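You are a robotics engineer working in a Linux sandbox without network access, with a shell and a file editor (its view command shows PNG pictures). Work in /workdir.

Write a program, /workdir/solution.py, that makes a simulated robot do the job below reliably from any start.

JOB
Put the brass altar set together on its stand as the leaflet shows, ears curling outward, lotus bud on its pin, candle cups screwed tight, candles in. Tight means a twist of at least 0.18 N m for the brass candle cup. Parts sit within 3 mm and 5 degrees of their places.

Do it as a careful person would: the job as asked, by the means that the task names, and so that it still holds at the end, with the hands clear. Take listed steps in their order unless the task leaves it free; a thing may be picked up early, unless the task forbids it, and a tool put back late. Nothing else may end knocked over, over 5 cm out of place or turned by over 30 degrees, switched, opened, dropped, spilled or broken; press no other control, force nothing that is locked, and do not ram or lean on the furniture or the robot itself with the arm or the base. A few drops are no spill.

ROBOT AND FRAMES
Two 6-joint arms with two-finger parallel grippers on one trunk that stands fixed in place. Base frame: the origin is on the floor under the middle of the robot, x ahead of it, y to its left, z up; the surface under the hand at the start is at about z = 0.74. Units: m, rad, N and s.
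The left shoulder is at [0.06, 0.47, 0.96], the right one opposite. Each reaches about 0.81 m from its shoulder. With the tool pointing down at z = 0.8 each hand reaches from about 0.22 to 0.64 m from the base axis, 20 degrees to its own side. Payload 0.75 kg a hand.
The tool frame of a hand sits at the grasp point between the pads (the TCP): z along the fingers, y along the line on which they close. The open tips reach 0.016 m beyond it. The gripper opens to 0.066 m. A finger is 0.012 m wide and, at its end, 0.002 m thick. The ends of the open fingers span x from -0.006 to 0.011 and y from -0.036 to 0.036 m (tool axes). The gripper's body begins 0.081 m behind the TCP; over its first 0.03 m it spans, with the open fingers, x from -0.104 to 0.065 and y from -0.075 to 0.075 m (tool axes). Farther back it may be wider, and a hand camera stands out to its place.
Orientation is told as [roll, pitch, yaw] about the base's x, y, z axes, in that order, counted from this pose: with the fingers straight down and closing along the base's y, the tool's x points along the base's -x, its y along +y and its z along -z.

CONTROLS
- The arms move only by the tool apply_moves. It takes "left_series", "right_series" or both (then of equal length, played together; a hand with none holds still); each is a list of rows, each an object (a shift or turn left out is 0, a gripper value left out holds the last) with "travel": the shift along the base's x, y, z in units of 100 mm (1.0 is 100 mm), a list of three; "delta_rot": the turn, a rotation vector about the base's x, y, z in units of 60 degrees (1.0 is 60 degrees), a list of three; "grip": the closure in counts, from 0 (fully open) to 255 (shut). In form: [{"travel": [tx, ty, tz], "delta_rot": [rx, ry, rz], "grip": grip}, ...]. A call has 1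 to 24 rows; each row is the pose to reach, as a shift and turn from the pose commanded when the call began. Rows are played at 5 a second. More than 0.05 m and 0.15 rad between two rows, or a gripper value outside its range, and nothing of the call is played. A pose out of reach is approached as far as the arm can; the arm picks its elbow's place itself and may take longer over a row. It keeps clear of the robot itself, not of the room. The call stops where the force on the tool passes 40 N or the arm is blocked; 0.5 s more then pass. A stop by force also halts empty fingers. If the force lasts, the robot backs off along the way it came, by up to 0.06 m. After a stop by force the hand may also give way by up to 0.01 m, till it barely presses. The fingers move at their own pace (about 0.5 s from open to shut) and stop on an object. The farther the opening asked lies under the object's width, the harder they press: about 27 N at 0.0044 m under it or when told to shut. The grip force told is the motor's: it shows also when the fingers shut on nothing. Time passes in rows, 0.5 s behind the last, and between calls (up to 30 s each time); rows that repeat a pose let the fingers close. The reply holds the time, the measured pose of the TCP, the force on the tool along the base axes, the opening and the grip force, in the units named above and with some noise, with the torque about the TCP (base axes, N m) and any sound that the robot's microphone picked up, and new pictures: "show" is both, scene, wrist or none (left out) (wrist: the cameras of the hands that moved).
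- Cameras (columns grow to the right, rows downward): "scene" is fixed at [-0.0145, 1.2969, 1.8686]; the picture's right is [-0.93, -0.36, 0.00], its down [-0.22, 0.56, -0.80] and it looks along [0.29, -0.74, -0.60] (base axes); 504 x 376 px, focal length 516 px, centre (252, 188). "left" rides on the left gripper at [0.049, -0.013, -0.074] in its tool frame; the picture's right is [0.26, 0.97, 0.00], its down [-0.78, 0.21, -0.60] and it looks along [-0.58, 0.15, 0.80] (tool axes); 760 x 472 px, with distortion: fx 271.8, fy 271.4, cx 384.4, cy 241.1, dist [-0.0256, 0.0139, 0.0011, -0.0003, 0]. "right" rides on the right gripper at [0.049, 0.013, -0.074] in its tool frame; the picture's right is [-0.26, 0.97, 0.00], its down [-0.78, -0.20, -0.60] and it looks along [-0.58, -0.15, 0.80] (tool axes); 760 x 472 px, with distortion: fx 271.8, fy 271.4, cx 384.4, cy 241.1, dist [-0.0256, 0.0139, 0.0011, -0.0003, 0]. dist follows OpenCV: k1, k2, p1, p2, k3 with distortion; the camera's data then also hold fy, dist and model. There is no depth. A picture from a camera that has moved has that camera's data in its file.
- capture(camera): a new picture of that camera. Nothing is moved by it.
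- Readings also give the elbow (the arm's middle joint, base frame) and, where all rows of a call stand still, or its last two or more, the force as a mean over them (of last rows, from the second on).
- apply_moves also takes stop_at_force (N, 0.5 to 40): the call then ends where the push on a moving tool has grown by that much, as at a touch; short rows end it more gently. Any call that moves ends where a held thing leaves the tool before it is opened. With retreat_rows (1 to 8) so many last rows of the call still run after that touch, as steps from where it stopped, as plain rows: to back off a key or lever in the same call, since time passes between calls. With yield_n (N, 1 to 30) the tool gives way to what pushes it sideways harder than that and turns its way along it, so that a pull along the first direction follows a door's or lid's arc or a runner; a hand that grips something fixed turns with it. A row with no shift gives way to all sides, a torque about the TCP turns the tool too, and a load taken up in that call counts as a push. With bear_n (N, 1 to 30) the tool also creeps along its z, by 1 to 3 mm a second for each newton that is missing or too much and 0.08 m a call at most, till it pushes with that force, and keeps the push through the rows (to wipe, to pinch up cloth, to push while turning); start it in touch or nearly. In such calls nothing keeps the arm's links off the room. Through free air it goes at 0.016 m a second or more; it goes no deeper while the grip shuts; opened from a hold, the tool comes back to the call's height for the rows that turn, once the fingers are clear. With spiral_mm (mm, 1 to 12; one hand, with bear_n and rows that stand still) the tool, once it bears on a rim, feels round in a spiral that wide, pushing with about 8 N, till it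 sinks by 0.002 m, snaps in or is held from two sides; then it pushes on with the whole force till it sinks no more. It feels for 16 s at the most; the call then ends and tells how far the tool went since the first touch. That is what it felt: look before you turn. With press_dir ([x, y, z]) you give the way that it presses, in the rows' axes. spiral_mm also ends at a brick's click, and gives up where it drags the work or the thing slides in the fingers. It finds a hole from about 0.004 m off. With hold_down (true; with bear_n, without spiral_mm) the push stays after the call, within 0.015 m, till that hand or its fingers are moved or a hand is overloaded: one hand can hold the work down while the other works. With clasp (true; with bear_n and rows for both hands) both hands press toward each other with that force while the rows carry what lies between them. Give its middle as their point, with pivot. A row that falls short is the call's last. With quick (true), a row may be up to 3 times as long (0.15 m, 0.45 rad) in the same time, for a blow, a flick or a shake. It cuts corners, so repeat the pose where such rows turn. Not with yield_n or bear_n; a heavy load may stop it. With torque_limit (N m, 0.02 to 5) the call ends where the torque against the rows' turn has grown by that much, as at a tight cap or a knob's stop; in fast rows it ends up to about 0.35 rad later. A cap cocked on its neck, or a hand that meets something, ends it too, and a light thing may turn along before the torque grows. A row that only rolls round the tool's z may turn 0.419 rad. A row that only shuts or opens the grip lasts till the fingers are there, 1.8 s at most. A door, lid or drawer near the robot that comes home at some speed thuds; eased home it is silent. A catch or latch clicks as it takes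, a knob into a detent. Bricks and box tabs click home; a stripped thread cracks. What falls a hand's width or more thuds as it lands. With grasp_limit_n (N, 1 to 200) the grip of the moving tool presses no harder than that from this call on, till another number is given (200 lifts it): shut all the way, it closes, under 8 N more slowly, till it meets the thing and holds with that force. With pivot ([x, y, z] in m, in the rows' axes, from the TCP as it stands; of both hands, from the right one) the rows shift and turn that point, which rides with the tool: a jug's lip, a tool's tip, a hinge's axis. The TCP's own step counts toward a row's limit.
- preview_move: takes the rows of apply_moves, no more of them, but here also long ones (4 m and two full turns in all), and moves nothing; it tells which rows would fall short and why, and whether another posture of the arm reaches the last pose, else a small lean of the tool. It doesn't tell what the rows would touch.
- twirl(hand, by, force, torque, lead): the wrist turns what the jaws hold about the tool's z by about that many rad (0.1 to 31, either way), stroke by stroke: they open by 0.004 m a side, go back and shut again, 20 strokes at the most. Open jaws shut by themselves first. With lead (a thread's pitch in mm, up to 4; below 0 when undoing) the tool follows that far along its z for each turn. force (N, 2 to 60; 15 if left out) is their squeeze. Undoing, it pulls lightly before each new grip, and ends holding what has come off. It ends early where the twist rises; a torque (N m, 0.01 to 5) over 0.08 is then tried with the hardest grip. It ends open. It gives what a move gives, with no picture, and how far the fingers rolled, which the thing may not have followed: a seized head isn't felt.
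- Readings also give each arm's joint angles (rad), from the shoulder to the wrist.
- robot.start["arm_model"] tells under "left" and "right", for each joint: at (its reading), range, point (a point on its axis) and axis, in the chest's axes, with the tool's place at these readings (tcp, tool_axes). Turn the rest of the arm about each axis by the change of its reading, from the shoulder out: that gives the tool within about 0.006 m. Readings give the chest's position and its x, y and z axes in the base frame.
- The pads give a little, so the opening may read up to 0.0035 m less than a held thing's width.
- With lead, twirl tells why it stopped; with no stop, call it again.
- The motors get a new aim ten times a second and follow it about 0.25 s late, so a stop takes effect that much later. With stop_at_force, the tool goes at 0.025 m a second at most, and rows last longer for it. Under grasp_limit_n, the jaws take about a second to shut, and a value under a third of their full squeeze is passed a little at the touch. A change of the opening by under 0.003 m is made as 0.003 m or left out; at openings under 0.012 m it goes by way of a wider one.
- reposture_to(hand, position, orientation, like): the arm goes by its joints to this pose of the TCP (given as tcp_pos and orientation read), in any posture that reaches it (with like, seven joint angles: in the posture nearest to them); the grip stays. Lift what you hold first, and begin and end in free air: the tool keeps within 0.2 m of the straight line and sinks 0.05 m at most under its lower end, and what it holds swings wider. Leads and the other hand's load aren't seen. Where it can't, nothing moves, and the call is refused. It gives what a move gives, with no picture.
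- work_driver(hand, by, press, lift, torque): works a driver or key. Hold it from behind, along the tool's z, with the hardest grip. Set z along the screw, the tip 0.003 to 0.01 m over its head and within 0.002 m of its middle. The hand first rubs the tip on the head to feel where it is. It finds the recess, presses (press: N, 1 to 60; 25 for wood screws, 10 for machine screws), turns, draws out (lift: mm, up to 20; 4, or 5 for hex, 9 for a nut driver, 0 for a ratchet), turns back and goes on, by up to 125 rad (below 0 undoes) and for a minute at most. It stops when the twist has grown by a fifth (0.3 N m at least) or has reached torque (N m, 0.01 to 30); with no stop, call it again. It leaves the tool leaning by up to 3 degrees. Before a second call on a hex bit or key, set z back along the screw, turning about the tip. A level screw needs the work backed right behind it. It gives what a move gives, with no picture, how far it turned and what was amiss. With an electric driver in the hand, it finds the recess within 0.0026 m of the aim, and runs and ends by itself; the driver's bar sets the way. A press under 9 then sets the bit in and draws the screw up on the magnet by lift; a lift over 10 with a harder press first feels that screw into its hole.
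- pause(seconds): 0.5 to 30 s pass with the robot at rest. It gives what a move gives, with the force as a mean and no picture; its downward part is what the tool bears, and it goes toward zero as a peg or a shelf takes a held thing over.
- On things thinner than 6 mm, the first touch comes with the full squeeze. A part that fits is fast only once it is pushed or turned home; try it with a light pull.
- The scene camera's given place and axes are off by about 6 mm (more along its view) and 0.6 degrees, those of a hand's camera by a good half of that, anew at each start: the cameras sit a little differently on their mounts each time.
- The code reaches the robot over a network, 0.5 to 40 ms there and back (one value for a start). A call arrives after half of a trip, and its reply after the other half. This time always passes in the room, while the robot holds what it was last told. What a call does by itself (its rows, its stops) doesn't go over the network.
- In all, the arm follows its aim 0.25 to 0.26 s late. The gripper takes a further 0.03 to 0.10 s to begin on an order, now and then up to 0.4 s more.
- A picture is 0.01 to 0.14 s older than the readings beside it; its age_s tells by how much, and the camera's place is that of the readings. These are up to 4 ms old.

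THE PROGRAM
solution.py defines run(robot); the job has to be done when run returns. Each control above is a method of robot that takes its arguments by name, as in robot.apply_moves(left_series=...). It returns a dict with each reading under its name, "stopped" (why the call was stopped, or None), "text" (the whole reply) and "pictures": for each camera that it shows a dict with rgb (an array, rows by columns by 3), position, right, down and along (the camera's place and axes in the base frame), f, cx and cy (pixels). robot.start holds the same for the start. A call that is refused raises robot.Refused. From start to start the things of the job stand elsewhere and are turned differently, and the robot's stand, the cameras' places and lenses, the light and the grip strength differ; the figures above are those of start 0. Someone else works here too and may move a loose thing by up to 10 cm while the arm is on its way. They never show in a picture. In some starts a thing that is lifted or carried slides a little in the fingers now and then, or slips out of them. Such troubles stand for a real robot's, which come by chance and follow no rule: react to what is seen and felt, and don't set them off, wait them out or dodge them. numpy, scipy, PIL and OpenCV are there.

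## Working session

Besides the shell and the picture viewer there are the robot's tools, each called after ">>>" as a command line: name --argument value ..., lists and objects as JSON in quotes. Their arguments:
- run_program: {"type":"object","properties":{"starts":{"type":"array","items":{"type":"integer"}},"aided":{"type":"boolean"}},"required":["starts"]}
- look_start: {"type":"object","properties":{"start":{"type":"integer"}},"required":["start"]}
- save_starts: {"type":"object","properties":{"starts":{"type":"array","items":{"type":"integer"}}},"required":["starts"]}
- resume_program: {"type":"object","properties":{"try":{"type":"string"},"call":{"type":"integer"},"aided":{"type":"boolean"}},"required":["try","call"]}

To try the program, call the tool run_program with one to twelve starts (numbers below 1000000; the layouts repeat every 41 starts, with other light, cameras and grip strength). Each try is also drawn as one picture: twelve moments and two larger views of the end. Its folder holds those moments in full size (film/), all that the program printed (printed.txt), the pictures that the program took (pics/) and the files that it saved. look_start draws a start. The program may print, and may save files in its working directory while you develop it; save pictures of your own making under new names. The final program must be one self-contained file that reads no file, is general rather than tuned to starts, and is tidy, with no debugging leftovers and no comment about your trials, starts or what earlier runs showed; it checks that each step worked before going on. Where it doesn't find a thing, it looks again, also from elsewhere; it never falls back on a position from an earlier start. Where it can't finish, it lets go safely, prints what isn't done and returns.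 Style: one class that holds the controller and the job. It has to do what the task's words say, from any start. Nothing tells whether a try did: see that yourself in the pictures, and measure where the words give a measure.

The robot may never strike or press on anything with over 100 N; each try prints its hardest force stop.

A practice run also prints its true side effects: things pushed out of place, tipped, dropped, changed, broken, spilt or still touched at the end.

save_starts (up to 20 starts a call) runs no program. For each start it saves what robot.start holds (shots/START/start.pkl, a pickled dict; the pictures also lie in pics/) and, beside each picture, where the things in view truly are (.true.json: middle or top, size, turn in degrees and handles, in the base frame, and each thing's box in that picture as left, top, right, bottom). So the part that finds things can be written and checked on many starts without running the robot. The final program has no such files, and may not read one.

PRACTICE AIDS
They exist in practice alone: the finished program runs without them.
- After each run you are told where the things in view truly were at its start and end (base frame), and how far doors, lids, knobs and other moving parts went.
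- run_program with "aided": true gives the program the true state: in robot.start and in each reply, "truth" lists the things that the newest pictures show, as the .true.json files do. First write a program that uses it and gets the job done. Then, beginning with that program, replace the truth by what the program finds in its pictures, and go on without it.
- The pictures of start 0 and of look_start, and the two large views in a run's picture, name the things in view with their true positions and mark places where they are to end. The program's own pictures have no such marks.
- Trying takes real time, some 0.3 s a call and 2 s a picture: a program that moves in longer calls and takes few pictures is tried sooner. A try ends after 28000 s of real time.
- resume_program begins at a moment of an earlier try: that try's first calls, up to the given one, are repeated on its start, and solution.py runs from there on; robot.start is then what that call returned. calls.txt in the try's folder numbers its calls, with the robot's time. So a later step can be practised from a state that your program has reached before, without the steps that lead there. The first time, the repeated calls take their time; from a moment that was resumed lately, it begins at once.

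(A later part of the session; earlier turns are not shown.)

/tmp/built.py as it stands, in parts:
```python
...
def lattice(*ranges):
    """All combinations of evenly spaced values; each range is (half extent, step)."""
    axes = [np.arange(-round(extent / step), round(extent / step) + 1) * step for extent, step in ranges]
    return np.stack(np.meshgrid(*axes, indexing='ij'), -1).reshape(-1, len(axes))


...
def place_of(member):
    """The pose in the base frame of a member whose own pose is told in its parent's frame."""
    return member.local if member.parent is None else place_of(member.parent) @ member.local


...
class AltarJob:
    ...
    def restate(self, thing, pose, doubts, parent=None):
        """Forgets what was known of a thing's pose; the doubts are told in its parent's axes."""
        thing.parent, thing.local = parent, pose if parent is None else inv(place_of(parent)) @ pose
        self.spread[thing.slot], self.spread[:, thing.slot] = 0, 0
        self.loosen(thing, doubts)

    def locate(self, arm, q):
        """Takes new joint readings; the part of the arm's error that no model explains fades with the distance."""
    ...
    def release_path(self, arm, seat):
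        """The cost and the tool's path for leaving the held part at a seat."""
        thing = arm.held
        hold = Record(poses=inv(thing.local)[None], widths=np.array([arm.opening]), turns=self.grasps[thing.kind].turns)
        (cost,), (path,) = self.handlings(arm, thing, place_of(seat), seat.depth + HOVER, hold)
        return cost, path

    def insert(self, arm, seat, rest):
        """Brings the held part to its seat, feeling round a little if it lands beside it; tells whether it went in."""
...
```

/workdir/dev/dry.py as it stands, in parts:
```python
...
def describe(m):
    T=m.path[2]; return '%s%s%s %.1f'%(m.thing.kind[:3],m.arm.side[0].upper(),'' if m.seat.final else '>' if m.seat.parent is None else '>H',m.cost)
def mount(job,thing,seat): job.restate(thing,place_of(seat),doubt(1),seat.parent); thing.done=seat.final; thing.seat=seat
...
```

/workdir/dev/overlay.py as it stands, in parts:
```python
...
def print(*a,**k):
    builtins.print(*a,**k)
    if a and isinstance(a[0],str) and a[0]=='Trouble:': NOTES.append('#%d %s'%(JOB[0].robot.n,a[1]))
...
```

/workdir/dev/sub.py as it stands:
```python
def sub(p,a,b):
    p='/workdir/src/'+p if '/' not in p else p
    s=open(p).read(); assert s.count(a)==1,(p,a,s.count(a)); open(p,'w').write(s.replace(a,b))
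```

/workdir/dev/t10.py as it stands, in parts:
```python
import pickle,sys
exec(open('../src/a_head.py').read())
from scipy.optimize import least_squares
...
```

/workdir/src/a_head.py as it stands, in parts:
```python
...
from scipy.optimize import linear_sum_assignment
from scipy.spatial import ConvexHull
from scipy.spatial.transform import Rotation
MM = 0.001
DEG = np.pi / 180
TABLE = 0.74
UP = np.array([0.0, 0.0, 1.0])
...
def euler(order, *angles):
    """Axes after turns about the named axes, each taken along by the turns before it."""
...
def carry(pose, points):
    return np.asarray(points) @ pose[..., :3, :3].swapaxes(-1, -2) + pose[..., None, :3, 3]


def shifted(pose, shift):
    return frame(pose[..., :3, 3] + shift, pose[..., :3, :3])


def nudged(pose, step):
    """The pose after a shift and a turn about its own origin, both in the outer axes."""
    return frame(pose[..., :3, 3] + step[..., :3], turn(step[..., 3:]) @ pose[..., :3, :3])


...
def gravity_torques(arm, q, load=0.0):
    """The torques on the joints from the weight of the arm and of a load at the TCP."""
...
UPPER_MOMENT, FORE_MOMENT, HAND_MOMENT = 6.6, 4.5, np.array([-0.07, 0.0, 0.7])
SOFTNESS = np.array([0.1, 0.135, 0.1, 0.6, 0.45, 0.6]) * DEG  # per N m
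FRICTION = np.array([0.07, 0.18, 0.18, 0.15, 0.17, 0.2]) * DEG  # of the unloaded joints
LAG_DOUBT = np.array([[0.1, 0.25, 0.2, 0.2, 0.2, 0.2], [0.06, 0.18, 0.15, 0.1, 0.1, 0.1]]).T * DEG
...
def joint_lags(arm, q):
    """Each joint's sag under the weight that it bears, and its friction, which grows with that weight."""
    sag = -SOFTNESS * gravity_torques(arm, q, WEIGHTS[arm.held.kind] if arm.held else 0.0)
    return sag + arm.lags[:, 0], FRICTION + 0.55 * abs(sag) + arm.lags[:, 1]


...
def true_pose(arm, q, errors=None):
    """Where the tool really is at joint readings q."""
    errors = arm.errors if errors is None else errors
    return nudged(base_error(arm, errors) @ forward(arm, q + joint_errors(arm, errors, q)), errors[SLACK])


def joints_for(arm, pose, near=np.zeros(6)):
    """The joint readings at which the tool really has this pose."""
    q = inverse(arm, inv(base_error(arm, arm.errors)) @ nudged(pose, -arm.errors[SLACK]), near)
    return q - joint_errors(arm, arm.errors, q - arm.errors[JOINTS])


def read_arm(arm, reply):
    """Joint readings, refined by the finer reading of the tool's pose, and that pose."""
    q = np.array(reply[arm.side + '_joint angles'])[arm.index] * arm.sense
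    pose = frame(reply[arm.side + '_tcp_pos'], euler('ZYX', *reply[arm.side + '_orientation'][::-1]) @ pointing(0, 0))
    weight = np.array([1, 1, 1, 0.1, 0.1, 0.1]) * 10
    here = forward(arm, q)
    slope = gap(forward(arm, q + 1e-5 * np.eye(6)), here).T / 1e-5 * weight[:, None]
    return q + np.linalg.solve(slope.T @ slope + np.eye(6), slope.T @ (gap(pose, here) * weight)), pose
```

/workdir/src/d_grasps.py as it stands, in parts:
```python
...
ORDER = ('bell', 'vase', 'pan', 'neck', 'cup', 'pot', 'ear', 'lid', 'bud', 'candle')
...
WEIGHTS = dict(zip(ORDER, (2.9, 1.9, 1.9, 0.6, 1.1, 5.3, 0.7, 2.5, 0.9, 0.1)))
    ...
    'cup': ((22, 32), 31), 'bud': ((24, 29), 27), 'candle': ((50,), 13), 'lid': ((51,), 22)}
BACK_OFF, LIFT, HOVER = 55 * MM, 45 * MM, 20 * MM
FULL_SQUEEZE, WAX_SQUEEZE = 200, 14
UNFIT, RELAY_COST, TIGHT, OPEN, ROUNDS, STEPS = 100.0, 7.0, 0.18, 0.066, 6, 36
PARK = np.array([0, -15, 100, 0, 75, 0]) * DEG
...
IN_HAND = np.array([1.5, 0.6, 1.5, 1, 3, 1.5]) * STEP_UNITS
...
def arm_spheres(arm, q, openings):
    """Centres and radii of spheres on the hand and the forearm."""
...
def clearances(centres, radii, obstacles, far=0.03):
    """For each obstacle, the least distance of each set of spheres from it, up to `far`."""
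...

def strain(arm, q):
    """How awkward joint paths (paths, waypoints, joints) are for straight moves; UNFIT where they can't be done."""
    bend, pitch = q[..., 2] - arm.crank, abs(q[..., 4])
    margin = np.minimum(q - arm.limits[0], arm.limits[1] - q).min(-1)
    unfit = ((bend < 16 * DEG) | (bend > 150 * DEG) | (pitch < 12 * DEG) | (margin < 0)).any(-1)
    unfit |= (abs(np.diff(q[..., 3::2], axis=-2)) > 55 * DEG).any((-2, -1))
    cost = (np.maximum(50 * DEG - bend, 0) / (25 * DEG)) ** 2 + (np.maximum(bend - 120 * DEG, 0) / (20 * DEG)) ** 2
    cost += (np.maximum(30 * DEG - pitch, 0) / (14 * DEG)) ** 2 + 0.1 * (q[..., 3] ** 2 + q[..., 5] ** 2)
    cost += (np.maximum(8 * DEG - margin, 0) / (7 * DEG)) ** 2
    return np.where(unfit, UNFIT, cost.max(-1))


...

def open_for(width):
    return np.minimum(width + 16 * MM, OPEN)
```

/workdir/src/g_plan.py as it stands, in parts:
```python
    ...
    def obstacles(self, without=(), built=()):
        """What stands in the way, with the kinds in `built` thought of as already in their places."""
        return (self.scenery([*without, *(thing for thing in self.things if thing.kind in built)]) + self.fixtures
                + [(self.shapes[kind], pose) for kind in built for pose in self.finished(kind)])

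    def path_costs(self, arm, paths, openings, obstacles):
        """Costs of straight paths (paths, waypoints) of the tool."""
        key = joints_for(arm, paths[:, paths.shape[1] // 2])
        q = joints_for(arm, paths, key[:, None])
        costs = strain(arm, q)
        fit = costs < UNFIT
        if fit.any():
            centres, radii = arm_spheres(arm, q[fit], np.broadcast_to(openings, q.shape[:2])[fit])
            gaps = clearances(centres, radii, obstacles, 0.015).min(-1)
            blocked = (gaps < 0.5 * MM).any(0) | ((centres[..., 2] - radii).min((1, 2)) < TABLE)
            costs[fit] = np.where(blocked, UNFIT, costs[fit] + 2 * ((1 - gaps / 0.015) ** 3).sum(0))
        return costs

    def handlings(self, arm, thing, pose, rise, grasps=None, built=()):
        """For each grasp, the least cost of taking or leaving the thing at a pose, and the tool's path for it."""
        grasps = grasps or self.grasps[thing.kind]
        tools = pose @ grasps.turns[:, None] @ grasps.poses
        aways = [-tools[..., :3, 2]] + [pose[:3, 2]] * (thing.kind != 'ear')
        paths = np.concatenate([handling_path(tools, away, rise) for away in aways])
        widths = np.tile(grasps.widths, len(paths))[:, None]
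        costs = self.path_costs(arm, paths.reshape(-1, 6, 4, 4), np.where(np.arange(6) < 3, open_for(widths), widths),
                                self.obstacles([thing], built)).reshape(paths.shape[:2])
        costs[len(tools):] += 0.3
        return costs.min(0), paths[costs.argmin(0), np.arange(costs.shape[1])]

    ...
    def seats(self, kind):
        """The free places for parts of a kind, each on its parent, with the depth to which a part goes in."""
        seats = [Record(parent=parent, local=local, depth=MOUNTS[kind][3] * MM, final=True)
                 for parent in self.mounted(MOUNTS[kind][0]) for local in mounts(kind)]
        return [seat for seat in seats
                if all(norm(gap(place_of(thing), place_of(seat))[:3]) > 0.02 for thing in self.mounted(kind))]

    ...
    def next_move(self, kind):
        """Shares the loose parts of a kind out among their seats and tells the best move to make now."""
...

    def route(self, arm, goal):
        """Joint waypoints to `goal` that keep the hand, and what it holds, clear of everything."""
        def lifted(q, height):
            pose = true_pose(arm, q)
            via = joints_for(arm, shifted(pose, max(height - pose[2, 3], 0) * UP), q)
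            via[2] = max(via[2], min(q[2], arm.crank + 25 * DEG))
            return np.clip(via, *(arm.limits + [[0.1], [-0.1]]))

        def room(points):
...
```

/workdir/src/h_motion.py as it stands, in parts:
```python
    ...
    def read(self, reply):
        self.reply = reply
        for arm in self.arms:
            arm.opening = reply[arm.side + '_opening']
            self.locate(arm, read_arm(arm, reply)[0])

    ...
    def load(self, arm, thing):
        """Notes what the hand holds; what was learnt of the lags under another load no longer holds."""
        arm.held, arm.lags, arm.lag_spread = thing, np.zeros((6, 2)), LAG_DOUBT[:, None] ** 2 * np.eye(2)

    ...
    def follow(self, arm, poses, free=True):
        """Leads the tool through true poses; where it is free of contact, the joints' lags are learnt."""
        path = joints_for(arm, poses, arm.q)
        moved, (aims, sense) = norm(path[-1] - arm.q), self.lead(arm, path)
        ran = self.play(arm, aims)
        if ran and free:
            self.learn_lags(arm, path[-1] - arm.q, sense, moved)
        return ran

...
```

```bash
cd /workdir/dev; cp -r ../src /workdir/dev/src_033; python3 - <<'E'
from sub import sub
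sub('a_head.py',"from scipy.spatial import ConvexHull","from scipy.sparse.csgraph import dijkstra\nfrom scipy.spatial import ConvexHull")
sub('a_head.py',"SOFTNESS = np","SHOULDER_STRENGTH = 12.1  # N m; the shoulder holds more, but does not lift it\nSOFTNESS = np")
sub('a_head.py',"gravity_torques(arm, q, WEIGHTS[arm.held.kind] if arm.held else 0.0)","gravity_torques(arm, q, arm.weight)")
sub('a_head.py','''def read_arm(''','''def overload(arm, q, weight):
    return abs(gravity_torques(arm, q, weight)[..., 1]) - SHOULDER_STRENGTH


def sparing_joints(arm, poses):
    """Joint readings for nearby poses; where the shoulder can't lift its load, the tool leans back so that it needn't."""
    leans = np.outer(np.arange(0, 30, 0.25) * DEG, np.r_[0, 0, 0, euler('Z', arm.q[0])[:, 1]])
    q = joints_for(arm, nudged(poses[:, None], leans), arm.q)
    able = (overload(arm, q, arm.weight) < 0) | (q[..., 1] > arm.q[1] - 0.3 * DEG)
    return q[np.arange(len(q)), able.argmax(1)]


def read_arm(''')
sub('h_motion.py',"path = joints_for(arm, poses, arm.q)","path = sparing_joints(arm, poses)")
sub('h_motion.py',"        arm.held, arm.lags, arm.lag_spread = thing, np.zeros((6, 2)), LAG_DOUBT[:, None] ** 2 * np.eye(2)",
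"        arm.held, arm.weight = thing, WEIGHTS[thing.kind] if thing else 0.0\n        arm.lags, arm.lag_spread = np.zeros((6, 2)), LAG_DOUBT[:, None] ** 2 * np.eye(2)")
sub('d_grasps.py',"def strain(arm, q):","def strain(arm, q, weight):")
sub('d_grasps.py',"    return np.where(unfit, UNFIT, cost.max(-1))","    return np.where(unfit, UNFIT, cost.max(-1) + np.interp(overload(arm, q, weight).max(-1), (-0.4, 0.2, 3), (0, 1.5, 4)))")
sub('g_plan.py',"paths, openings, obstacles):","paths, openings, obstacles, weight=0.0):")
sub('g_plan.py',"costs = strain(arm, q)","costs = strain(arm, q, weight)")
sub('g_plan.py',"self.obstacles([thing], built)).reshape","self.obstacles([thing], built), WEIGHTS[thing.kind]).reshape")
s=open('/workdir/src/g_plan.py').read()
s=s[:s.index("    def route(")]+'''    def room(self, arm, q):
        """For joint readings: how far the hand and what it holds are from everything, and where a fingertip is."""
        centres, radii = arm_spheres(arm, q, np.full(len(q), arm.opening))
        floor = (centres[..., 2] - radii).min(1)
        if arm.held:
            shape, poses = arm.held.shape, true_pose(arm, q) @ arm.held.local
            centres = np.concatenate([centres, carry(poses, shape.centres)], 1)
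            radii = np.r_[radii, norm(shape.halves[:, 1:], axis=1) + shape.halves[:, 0] - shape.halves[:, 1]]
            floor = np.minimum(floor, carry(poses, shape.corners)[..., 2].min(1))
        gaps = clearances(centres, radii, self.obstacles([arm.held]), BERTH).min(0)
        return np.minimum(gaps, floor - TABLE), centres[:, 0]

    def route(self, arm, goal):
        """Joint waypoints to `goal` that keep clear of everything, and keep a load low for as long as they can."""
        def crowding(q):
            gaps, tips = self.room(arm, q)
            wanted = np.minimum((end_gaps - 2 * MM + 0.15 * norm(tips[:, None] - ends, axis=2)).min(1), BERTH - MM)
            return np.maximum(wanted - gaps, 0) / np.maximum(wanted, 8 * MM)

        nodes = np.vstack([arm.q, goal, stations(arm, goal)])
        end_gaps, ends = self.room(arm, nodes[:2])
        nodes = nodes[crowding(nodes) < 0.3]
        heights = np.maximum(true_pose(arm, nodes)[:, 2, 3] - ends[:, 2].min(), 0) * bool(arm.held)
        costs = (abs(nodes[:, None] - nodes).max(2) + 0.5) * (1 + 12 * (heights[:, None] + heights))
        checked = set()
        while True:
            way, previous = [1], dijkstra(costs, indices=0, return_predecessors=True)[1]
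            while way[0]:
                way.insert(0, previous[way[0]])
            legs = set(zip(way, way[1:])) - checked
            if not legs:
                return nodes[way[1:]]
            for i, j in legs:
                q = np.linspace(nodes[i], nodes[j], int((abs(nodes[j] - nodes[i]) / ROUTE_STEPS).max()) + 2)
                hoisted = (overload(arm, q, arm.weight) > 0).mean() * max(q[0, 1] - q[-1, 1], 0)
                worst = crowding(q).max()
                costs[i, j] += 20 * worst + 200 * worst ** 3 + 8 * hoisted / DEG
            checked |= legs
'''
open('/workdir/src/g_plan.py','w').write(s)
sub('d_grasps.py',"BACK_OFF, LIFT, HOVER = 55 * MM, 45 * MM, 20 * MM","BACK_OFF, LIFT, HOVER, BERTH = 55 * MM, 45 * MM, 20 * MM, 31 * MM\nROUTE_STEPS = np.array([1.5, 1.5, 2, 4, 4, 8]) * DEG")
sub('d_grasps.py','''def open_for(''','''def stations(arm, goal):
    """Joint readings that a way to `goal` may lead through: over and beside the straight way, or easing the shoulder."""
    line = np.linspace(arm.q, goal, 3)
    poses = true_pose(arm, line)
    ends = poses[::2, 2, 3]
    shifts = np.array([(x, y, z) for x, y in ((0, 0), (0.1, 0), (-0.1, 0), (0, 0.1), (0, -0.1))
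                       for z in (*ends, 0.87, 0.94, 1.01, 1.08) if z >= ends.min()])
    q = joints_for(arm, shifted(poses, shifts[:, None] - poses[:, :3, 3] * UP), line).reshape(-1, 6)
    if overload(arm, arm.q, arm.weight) > 0:
        eased = arm.q + lattice((15, 15), (0, 1), (30, 10), (0, 1), (90, 18), (0, 1)) * DEG
        eased = eased[(eased[:, 2] < arm.q[2]) & ((overload(arm, eased, arm.weight) < 0) | (eased[:, 4] == arm.q[4]))]
        q = np.vstack([q, eased])
    return q[((q > arm.limits[0] + 3 * DEG) & (q < arm.limits[1])).all(1) & (q[:, 2] > arm.crank + 8 * DEG)]


def open_for(''')
E
cat > rt.py <<'E'
"""rt.py layouts: routes in a dry run"""
from dry import *
def go(job,arm,q,out,tag):
    calls=[0]; room=job.room
    def counted(*a): calls[0]+=1; return room(*a)
    job.room=counted; t=time.process_time(); way=job.route(arm,q); t=time.process_time()-t; del job.room
    pts=np.vstack([arm.q,way]); Q=np.vstack([np.linspace(a,b,20) for a,b in zip(pts,pts[1:])]); g=job.room(arm,Q)[0]
    h=np.degrees((np.maximum(-np.diff(Q[:,1]),0)*(overload(arm,Q[1:],arm.weight)>0)).sum())
    out.append((t,'%s n%d z%s g%.0f/%.0f%s'%(tag,calls[0],'-'.join('%.0f'%z for z in (true_pose(arm,pts)[:,2,3]-TABLE)*100),g.min()*1e3,min(g[0],g[-1])*1e3,' HOIST %.1f'%h if h>.3 else ''),bool(arm.held))); job.locate(arm,q)
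def one(n):
    job=load(n); out=[]
    for kind in ORDER:
        while job.seats(kind):
            m=job.next_move(kind); a=m.arm
            for o in job.arms:
                if o is not a and abs(o.q-PARK).max()>.1: go(job,o,PARK,out,'park')
            go(job,a,joints_for(a,m.path[0],joints_for(a,m.path[2])),out,'to '+kind)
            job.locate(a,joints_for(a,m.path[2],a.q)); job.restate(m.thing,place_of(m.thing),IN_HAND,a); job.load(a,m.thing); a.opening=job.grasps[kind].widths[m.grasp]
            job.locate(a,sparing_joints(a,m.path[5:])[0]); c,p=job.release_path(a,m.seat)
            go(job,a,joints_for(a,p[5],joints_for(a,p[2])),out,describe(m))
            job.load(a,None); mount(job,m.thing,m.seat); a.opening=open_for(a.opening); job.locate(a,joints_for(a,p[0],a.q))
    return '%d cpu %.0f max %.1f: '%(n,sum(o[0] for o in out),max(o[0] for o in out))+' | '.join(o[1] for o in out if o[2] or o[0]>1.5)
if __name__=='__main__':
    for r in Pool(2).imap(one,[int(a) for a in sys.argv[1:]]): print(r,flush=True)
E
OMP_NUM_THREADS=1 timeout 500 python3 rt.py 22 15
```

```text
22 cpu 6 max 1.9: belR 1.4 n35 z7-20-20 g6/6 | belL 1.7 n57 z7-20-20 g6/6 | vasL 0.5 n28 z8-20-21 g9/10 | vasR 8.4 n214 z8-16-11-22-22 g10/10 | panL 0.2 n41 z7-20-20 g-2/-2 | panR 0.4 n45 z7-13-20 g-2/-2 | necL 1.4 n29 z7-7-20-20 g12/12 | necR 6.4 n39 z7-21-21 g8/8 | cupR 0.1 n38 z7-20-20 g15/15 | cupL 0.3 n24 z7-13-20 g15/15 | potR 8.5 n536 z11-20-27-13 g13/13 HOIST 7.7 | earR 4.3 n37 z9-20-15 g10/10 | earR> 5.4 n3 z6-4 g20/20 | earL 1.6 n29 z7-13-15 g10/10 | lidR 0.8 n64 z10-10-20-17 g-12/-12 | budR 0.3 n45 z7-19-19 g11/11 | canR 0.5 n60 z10-10-27-25 g8/8 | canR 2.1 n79 z10-13-13-25 g19/19
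15 cpu 5 max 0.6: belL 1.1 n9 z7-7-20 g6/6 | belR 1.2 n53 z7-20-20 g6/6 | vasL 0.2 n27 z8-20-21 g10/10 | vasR 0.6 n73 z8-20-21 g10/10 | panL 0.4 n50 z7-7-20-20 g-2/-2 | panR 0.4 n57 z7-7-20-20 g-3/-2 | necL 1.2 n41 z7-20-20 g12/12 | necL 4.5 n11 z7-20-21 g11/12 | cupL 0.2 n49 z7-20-20 g15/15 | cupL 0.9 n54 z7-20-20 g15/15 | potL 2.7 n58 z11-13-13-13 g13/13 | earR> 6.0 n3 z6-4 g20/20 | earL 1.5 n48 z6-20-15 g10/10 | earR>H 6.1 n23 z9-9-8 g20/20 | earR 2.0 n114 z9-13-20-15 g10/10 | lidL 0.6 n42 z10-18-18 g-12/-12 | budL 0.3 n27 z7-13-19 g10/11 | canL 0.1 n55 z10-25-25 g8/8 | canR 0.4 n84 z10-25-25 g19/19
```

```bash
cd /workdir && ls && wc -l src/* && cat src/a_head.py src/b_shapes.py
```

```text
build.sh
dev
pics
runs
shots
solution.py
src
start0
  185 src/a_head.py
  136 src/b_shapes.py
  286 src/c_vision.py
  154 src/d_grasps.py
  151 src/e_estimate.py
  133 src/f_find.py
  187 src/g_plan.py
  111 src/h_motion.py
  195 src/i_work.py
   51 src/j_job.py
 1589 total
"""Puts the brass altar set together on its stand with two soft arms and their hand cameras."""
import itertools
from types import SimpleNamespace as Record

import cv2
import numpy as np
from numpy.linalg import inv, norm
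from scipy.linalg import block_diag
from scipy.optimize import linear_sum_assignment
from scipy.sparse.csgraph import dijkstra
from scipy.spatial import ConvexHull
from scipy.spatial.transform import Rotation

MM = 0.001
DEG = np.pi / 180
TABLE = 0.74
UP = np.array([0.0, 0.0, 1.0])


# ---------------------------------------------------------------- rigid frames

def frame(place=(0, 0, 0), axes=np.eye(3)):
    """Homogeneous frames from places and axes; both may be stacks."""
    place, axes = np.asarray(place, float), np.asarray(axes, float)
    pose = np.zeros(np.broadcast_shapes(place.shape[:-1], axes.shape[:-2]) + (4, 4))
    pose[..., :3, :3], pose[..., :3, 3], pose[..., 3, 3] = axes, place, 1
    return pose


def turn(vector):
    return Rotation.from_rotvec(np.reshape(vector, (-1, 3))).as_matrix().reshape(np.shape(vector) + (3,))


def euler(order, *angles):
    """Axes after turns about the named axes, each taken along by the turns before it."""
    axes = np.eye(3)
    for name, angle in zip(order, angles):
        cross, angle = np.cross(np.eye(3), np.eye(3)['XYZ'.index(name)]), np.asarray(angle)[..., None, None]
        axes = axes @ (np.eye(3) + np.sin(angle) * cross + (1 - np.cos(angle)) * (cross @ cross))
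    return axes


def upright(x, y, z, yaw=0.0):
    return frame(np.stack(np.broadcast_arrays(x, y, z), -1), euler('Z', yaw))


def pointing(tilt, heading, roll=0.0):
    """Tool axes with the fingers tilted from straight down toward a heading."""
    return euler('ZYZ', heading, np.pi - tilt, roll)


def carry(pose, points):
    return np.asarray(points) @ pose[..., :3, :3].swapaxes(-1, -2) + pose[..., None, :3, 3]


def shifted(pose, shift):
    return frame(pose[..., :3, 3] + shift, pose[..., :3, :3])


def nudged(pose, step):
    """The pose after a shift and a turn about its own origin, both in the outer axes."""
    return frame(pose[..., :3, 3] + step[..., :3], turn(step[..., 3:]) @ pose[..., :3, :3])


def gap(goal, pose):
    """The step that nudges pose onto goal."""
    rotation = Rotation.from_matrix(goal[..., :3, :3] @ pose[..., :3, :3].swapaxes(-1, -2))
    return np.concatenate([goal[..., :3, 3] - pose[..., :3, 3], rotation.as_rotvec()], -1)


def wrap(angle):
    return (angle + np.pi) % (2 * np.pi) - np.pi


# ---------------------------------------------------------------- arm kinematics

def make_arm(side, start):
    """Link lengths, joint senses and ranges of one arm, taken from the robot's own description."""
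    model = start['arm_model'][side]
    index = [i for i, axis in enumerate(model['axis']) if norm(axis) > 0.5]
    points, axes = np.array(model['point'])[index], np.array(model['axis'])[index]
    upper, fore, hand = points[2] - points[1], points[4] - points[2], model['tcp'] - points[4]
    sense = np.sign([axes[0, 2], 1, 1, axes[3] @ fore, 1, axes[5] @ hand])
    outward = np.cross(axes[1], UP)
    return Record(
        side=side, index=index, sense=sense, shoulder=points[1] + start['chest position'],
        upper=norm(upper), fore=norm(fore), hand=norm(hand),
        crank=np.arctan2(upper @ outward, upper[2]) - model['at'][index[1]],
        limits=np.sort(np.array(model['range'])[index] * sense[:, None]).T)


def forward(arm, q):
    """Tool poses for joint angles: waist, shoulder, elbow, forearm roll, wrist pitch, wrist roll."""
    waist, shoulder, elbow, *wrist = np.moveaxis(q, -1, 0)
    fore = euler('ZY', waist, shoulder + elbow)
    axes = fore @ euler('ZYZ', *wrist)
    upper = euler('ZY', waist, shoulder + arm.crank)
    return frame(arm.shoulder + arm.upper * upper[..., 2] + arm.fore * fore[..., 2] + arm.hand * axes[..., 2], axes)


def inverse(arm, pose, near=np.zeros(6)):
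    """Joint angles for tool poses, the wrist on the branch nearer to `near`; the elbow is straight out of reach."""
    x, y, z = np.moveaxis(pose[..., :3, 3] - arm.hand * pose[..., :3, 2] - arm.shoulder, -1, 0)
    span = np.sqrt(x * x + y * y + z * z)
    bend = np.arccos(np.clip((span ** 2 - arm.upper ** 2 - arm.fore ** 2) / (2 * arm.upper * arm.fore), -1, 1))
    lean = np.arccos(z / span) - np.arctan2(arm.fore * np.sin(bend), arm.upper + arm.fore * np.cos(bend))
    waist = np.arctan2(y, x)
    m = euler('ZY', waist, lean + bend).swapaxes(-1, -2) @ pose[..., :3, :3]
    roll = np.arctan2(m[..., 1, 2], m[..., 0, 2])
    twist = wrap(np.arctan2(m[..., 1, 0] - m[..., 0, 1], m[..., 0, 0] + m[..., 1, 1]) - roll)
    flip = abs(wrap(roll - near[..., 3])) > np.pi / 2
    pitch = np.arccos(np.clip(m[..., 2, 2], -1, 1)) * (1 - 2 * flip)
    return np.stack([waist, lean - arm.crank, bend + arm.crank,
                     wrap(roll + np.pi * flip), pitch, wrap(twist + np.pi * flip)], -1)


def gravity_torques(arm, q, load=0.0):
    """The torques on the joints from the weight of the arm and of a load at the TCP."""
    upper, fore = euler('ZY', q[..., 0], q[..., 1] + arm.crank), euler('ZY', q[..., 0], q[..., 1] + q[..., 2])
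    wrist = fore @ euler('ZY', q[..., 3], q[..., 4])
    hand = wrist @ euler('Z', q[..., 5]) @ (HAND_MOMENT + load * arm.hand * UP)
    lower = hand + (FORE_MOMENT + load * arm.fore) * fore[..., 2]
    whole = lower + (UPPER_MOMENT + load * arm.upper) * upper[..., 2]
    pairs = zip((whole, whole, lower, hand, hand, hand),
                (UP, fore[..., 1], fore[..., 1], fore[..., 2], wrist[..., 1], wrist[..., 2]))
    return np.stack([moment[..., 0] * axis[..., 1] - moment[..., 1] * axis[..., 0] for moment, axis in pairs], -1)


UPPER_MOMENT, FORE_MOMENT, HAND_MOMENT = 6.6, 4.5, np.array([-0.07, 0.0, 0.7])
SHOULDER_STRENGTH = 12.1  # N m; the shoulder holds more, but does not lift it
SOFTNESS = np.array([0.1, 0.135, 0.1, 0.6, 0.45, 0.6]) * DEG  # per N m
FRICTION = np.array([0.07, 0.18, 0.18, 0.15, 0.17, 0.2]) * DEG  # of the unloaded joints
LAG_DOUBT = np.array([[0.1, 0.25, 0.2, 0.2, 0.2, 0.2], [0.06, 0.18, 0.15, 0.1, 0.1, 0.1]]).T * DEG
JOINTS, BASE, PLAY, SLACK = slice(0, 6), slice(6, 12), slice(12, 15), slice(15, 21)
ARM_DOUBT = np.r_[np.array([1.5, 1, 1, 3, 3, 3.5]) * DEG, np.array([5, 5, 2]) * MM, [0.4 * DEG] * 3,
                  [0.6 * DEG] * 3, [0.8 * MM] * 3, [0.25 * DEG] * 3]


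def joint_lags(arm, q):
    """Each joint's sag under the weight that it bears, and its friction, which grows with that weight."""
    sag = -SOFTNESS * gravity_torques(arm, q, arm.weight)
    return sag + arm.lags[:, 0], FRICTION + 0.55 * abs(sag) + arm.lags[:, 1]


def joint_errors(arm, errors, q):
    """The joints' offsets, with the play of the wrist taken up by the hand's weight."""
    return errors[JOINTS] + np.r_[0, 0, 0, errors[PLAY]] * np.tanh(gravity_torques(arm, q) / 0.03)


def base_error(arm, errors):
    return nudged(frame(arm.shoulder), errors[BASE]) @ frame(-arm.shoulder)


def true_pose(arm, q, errors=None):
    """Where the tool really is at joint readings q."""
    errors = arm.errors if errors is None else errors
    return nudged(base_error(arm, errors) @ forward(arm, q + joint_errors(arm, errors, q)), errors[SLACK])


def joints_for(arm, pose, near=np.zeros(6)):
    """The joint readings at which the tool really has this pose."""
    q = inverse(arm, inv(base_error(arm, arm.errors)) @ nudged(pose, -arm.errors[SLACK]), near)
    return q - joint_errors(arm, arm.errors, q - arm.errors[JOINTS])


def overload(arm, q, weight):
    return abs(gravity_torques(arm, q, weight)[..., 1]) - SHOULDER_STRENGTH


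def sparing_joints(arm, poses):
    """Joint readings for nearby poses; where the shoulder can't lift its load, the tool leans back so that it needn't."""
    leans = np.outer(np.arange(0, 30, 0.25) * DEG, np.r_[0, 0, 0, euler('Z', arm.q[0])[:, 1]])
    q = joints_for(arm, nudged(poses[:, None], leans), arm.q)
    able = (overload(arm, q, arm.weight) < 0) | (q[..., 1] > arm.q[1] - 0.3 * DEG)
    return q[np.arange(len(q)), able.argmax(1)]


def read_arm(arm, reply):
    """Joint readings, refined by the finer reading of the tool's pose, and that pose."""
    q = np.array(reply[arm.side + '_joint angles'])[arm.index] * arm.sense
    pose = frame(reply[arm.side + '_tcp_pos'], euler('ZYX', *reply[arm.side + '_orientation'][::-1]) @ pointing(0, 0))
    weight = np.array([1, 1, 1, 0.1, 0.1, 0.1]) * 10
    here = forward(arm, q)
    slope = gap(forward(arm, q + 1e-5 * np.eye(6)), here).T / 1e-5 * weight[:, None]
    return q + np.linalg.solve(slope.T @ slope + np.eye(6), slope.T @ (gap(pose, here) * weight)), pose


# ---------------------------------------------------------------- shapes of the parts (mm, origin under the middle)

TURNED = {  # convex pieces as (radius, height) outlines, and the radii of the circles on the top face
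    'bell': ([[(22.8, 0), (23.1, 8.4), (18, 17.3), (9.2, 25.7)], [(9.2, 25.7), (10.6, 26.8), (10.9, 30)]], [3.5]),
    'vase': ([[(11.5, 0), (11.8, 1.5), (9.5, 4.9)], [(9.5, 4.9), (14.8, 14.4), (16.4, 22.8), (16.3, 28.6), (13.9, 33), (7.2, 39)],
              [(7.2, 39), (10.4, 42), (11, 45)]], [3.1]),
    'pan': ([[(12.4, 0), (26.4, 5.2), (28.2, 7), (28.9, 12.2), (28.8, 15)]], [26.7, 9, 3.3]),
    'neck': ([[(10, 0), (10.4, 3), (7.1, 5.2)], [(7.1, 5.2), (11.1, 7.8), (11.8, 15.9), (7.2, 19.7)],
              [(7.2, 19.7), (10.4, 21), (10.4, 24)]], [3]),
    'cup': ([[(12.2, 0), (13.1, 1.4), (13, 28)], [(13, 28), (15.6, 33.1), (15.5, 34)]], [8.1]),
    'bud': ([[(9.8, 0), (10.3, 1), (8.2, 3.4)],
             [(8.2, 3.4), (11.4, 8.2), (12.6, 16), (11.4, 23.6), (5.6, 32), (0.8, 37)]], []),
    'candle': ([[(6.5, 0), (6.5, 57.4), (3, 63)]], []),
}
ROD_SPAN, ROD_TOP, FOOT_TOP, PLATE_TOP = 135, 161, 36, 38.8
SOCKET_SPAN, SOCKET_TOP, POT_TOP, EAR_PEG = 48.6, 62, 74, 14.5
SLOTS, CANDLE_HOLES, CANDLE_SEAT, HOLDER_TOP = (12, 67.7), (-38, -82), 4, 20
LEAFLET_SPAN = 210
THREADED = ('bell', 'vase', 'pan', 'neck')
EAR_OUTER = [(-5.3, 0), (-3.6, 11.6), (2.5, 23.6), (12, 32.9), (22, 38.9)]
EAR_INNER = [(5.4, 0), (7.4, 12.1), (12.6, 23.8), (18.5, 29.3), (23.8, 34.5)]
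SIGNS = list(itertools.product((-1, 1), repeat=2))


def ring(radius, z, x=0, y=0, count=28):
    angles = np.arange(count) * 2 * np.pi / count
    return np.c_[x + radius * np.cos(angles), y + radius * np.sin(angles), np.full(count, float(z))]


def lathe(outline, x=0, y=0, count=28):
    return np.vstack([ring(radius, z, x, y, count) for radius, z in outline])


def oblong(a, b, z, x=0, y=0):
    return np.array([[x - a, y - b, z], [x + a, y - b, z], [x + a, y + b, z], [x - a, y + b, z]], float)


def block(levels, x=0, y=0):
    """A stack of oblongs, each (half length, half width, height) and, if its corners are cut, by how much."""
    return np.vstack([oblong(a - i, b - j, z, x, y) for a, b, z, *cut in levels
                      for i, j in ([(0, *cut), (*cut, 0)] if cut else [(0, 0)])])


def prism(points, half_width):
    return np.array([[x, y, z] for x, z in points for y in (-half_width, half_width)], float)


def make_shape(solids, marks=(), rim_only=False):
    """Edges, faces and bounding primitives of a union of convex solids, with flat loops drawn on it."""
    solids = [np.asarray(solid, float) * MM for solid in solids]
    hulls = [ConvexHull(solid) for solid in solids]
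    planes = [hull.equations[np.unique(hull.equations.round(5), axis=0, return_index=True)[1]] for hull in hulls]
    ends, normals = [], []
    for solid, hull in zip(solids, hulls):
        face, corner = np.nonzero(hull.neighbors > np.arange(len(hull.neighbors))[:, None])
        pairs = solid[hull.simplices[face[:, None], (corner[:, None] + [1, 2]) % 3]]
        sides = hull.equations[np.c_[face, hull.neighbors[face, corner]], :3]
        probes = pairs.mean(1, keepdims=True) + (0.4 * sides - 0.3 * sides[:, ::-1]) * MM
        buried = np.any([(probes @ plane[:, :3].T + plane[:, 3]).max(-1) < 0 for plane in planes], (0, 2))
        keep = ((sides[:, 0] * sides[:, 1]).sum(1) < 0.9999) & ~buried
        ends.append(pairs[keep])
        normals.append(sides[keep])
    sharp = [(sides[:, 0] * sides[:, 1]).sum(1) < 0.65 for sides in normals]
    for loop in marks:
        ends.append(np.stack([loop, np.roll(loop, -1, 0)], 1) * MM)
        normals.append(np.tile(UP, (len(loop), 2, 1)))
        sharp.append(np.ones(len(loop), bool))
    low, high = np.array([s.min(0) for s in solids]), np.array([s.max(0) for s in solids])
    centres, halves, middle = (low + high) / 2, (high - low) / 2, (low.min(0) + high.max(0)) / 2
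    turned = [norm((s - c)[:, :2], axis=1).max() < 1.01 * h[:2].min() for s, c, h in zip(solids, centres, halves)]
    corners = np.vstack(solids)
    return Record(solids=solids, corners=corners, planes=np.vstack(planes),
                  first=np.cumsum([0] + [len(p) for p in planes[:-1]]), ends=np.vstack(ends),
                  normals=np.vstack(normals), sharp=np.concatenate(sharp), rim_only=rim_only,
                  centres=centres, halves=halves, rounding=halves[:, 0] * turned,
                  middle=middle, radius=norm(corners - middle, axis=1).max())


def make_shapes():
    shapes = {}
    for kind, (pieces, circles) in TURNED.items():
        top = pieces[-1][-1][1]
        shapes[kind] = make_shape([lathe(piece, count=36) for piece in pieces], [ring(r, top) for r in circles])
    rods = (-ROD_SPAN, ROD_SPAN)
    shapes['stand'] = make_shape(
        [block([(183.8 - inset, 63.9 - inset, z, 1.5)
                for inset, z in ((0.9, 7.7), (0, 9.7), (0, 22.2), (0.4, 23.7), (1.5, 24.8), (3, 25.2))]),
         block([(50.7, 38, 25.2), (50.7, 38, 28.5)]), block([(46, 32, 28.5), (46, 32, PLATE_TOP)])]
        + [lathe([(34, 25.2), (34, 29.7), (26.2, FOOT_TOP)], x, count=40) for x in rods]
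        + [lathe([(2.9, FOOT_TOP), (2.9, ROD_TOP)], x, count=16) for x in rods],
        [ring(5.6, PLATE_TOP, 28 * i, 16 * j, 16) for i, j in SIGNS])
    shapes['holder'] = make_shape([block([(100, 22, 0), (100, 22, 20)])], [oblong(4, 7.2, 20, x) for x in SLOTS])
    shapes['pot'] = make_shape(
        [block([(40, 26, 47), (40, 26, POT_TOP)]), block([(35.2, 22, 25.8, 3.6), (41.5, 28, 37.6, 5.8), (42, 27.9, 48.1, 5.8)])]
        + [block([(41, 0.7, 71), (41, 0.7, 73.8)], 0, 26.5 * i) for i in (-1, 1)]
        + [block([(9.8, 10.7, 45), (9.8, 10.7, SOCKET_TOP)], 47 * i) for i in (-1, 1)]
        + [lathe(piece, 28 * i, 16 * j, 12) for i, j in SIGNS
           for piece in ([(3.6, 0), (4.4, 9.6)], [(4.4, 9.6), (6.6, 21.5), (7.3, 25.8)])],
        [oblong(36.1, 21.7, POT_TOP)] + [oblong(4.5, 6.4, SOCKET_TOP, SOCKET_SPAN * i) for i in (-1, 1)])
    shapes['lid'] = make_shape(
        [block([(35.2, 19.8, 0), (35.2, 19.8, 6.5)]),
         block([(39.5, 26.6, 6, 5.2), (39.5, 26.6, 11.1, 5.2), (33.8, 21.3, 20, 4.5), (22.4, 14.5, 27, 5.3), (9.5, 9.5, 30.4, 2)]),
         lathe([(10.7, 27), (10.7, 39.4)]), lathe([(2.6, 39.4), (2.6, 48.5), (2, 50.3)], count=12)])
    shapes['ear'] = make_shape(
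        [block([(3, 4.9, -EAR_PEG), (3.8, 6, -11.9), (3.8, 6, 0)]), prism(ring(4.8, 0, 25.9, 38.4, 16)[:, :2], 8)]
        + [prism(EAR_OUTER[i:i + 2] + EAR_INNER[i:i + 2], 7.7) for i in range(4)])
    return shapes


def finger_solids(opening):
    """Blade, heel and root of both fingers in tool axes; their inner faces close in toward the tips."""
    def slab(points):
        return np.array([[x, opening / MM / 2 + 0.099 * (15 - z) + side * thick, z]
                         for x, z, thick in points for side in (0, 1)])
    blade = slab([(-2.6, 15.3, 1.8), (7.1, 15.3, 1.8), (16.1, -30.5, 17.6), (19.5, -44, 19.7), (-26.9, -51.6, 20)])
    heel = slab([(x, z, 19.7) for x, z, _ in ring(9.6, 0, 16.5, -50, 16)])
    root = slab([(-26.9, -51.6, 19.7), (16.9, -51.6, 19.7), (16.9, -81, 21), (-22.4, -81, 21)])
    return [solid * [1, side, 1] for solid in (blade, heel, root) for side in (1, -1)]


def distance_to(shape, points):
    """Distance of points, given in the shape's axes, from the boxes and cylinders round its pieces."""
    beyond = abs(points[..., None, :] - shape.centres) - shape.halves
    flat = np.maximum(beyond[..., :2] + shape.rounding[:, None], 0)
    side = np.hypot(flat[..., 0], flat[..., 1]) - shape.rounding
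    return np.hypot(np.maximum(side, 0), np.maximum(beyond[..., 2], 0)).min(-1)


def rests(kind):
    """The poses, but for their place, in which a part is laid out on the table."""
    if kind == 'ear':
        ways = frame(8 * MM * UP, euler('X', np.array([90, -90]) * DEG))
        return (upright(0, 0, TABLE, np.arange(0, 360, 12) * DEG)[:, None] @ ways).reshape(-1, 4, 4)
    return upright(0, 0, TABLE, np.arange(0, 180, 180 if kind in TURNED else 6 if kind == 'holder' else 12) * DEG)
```

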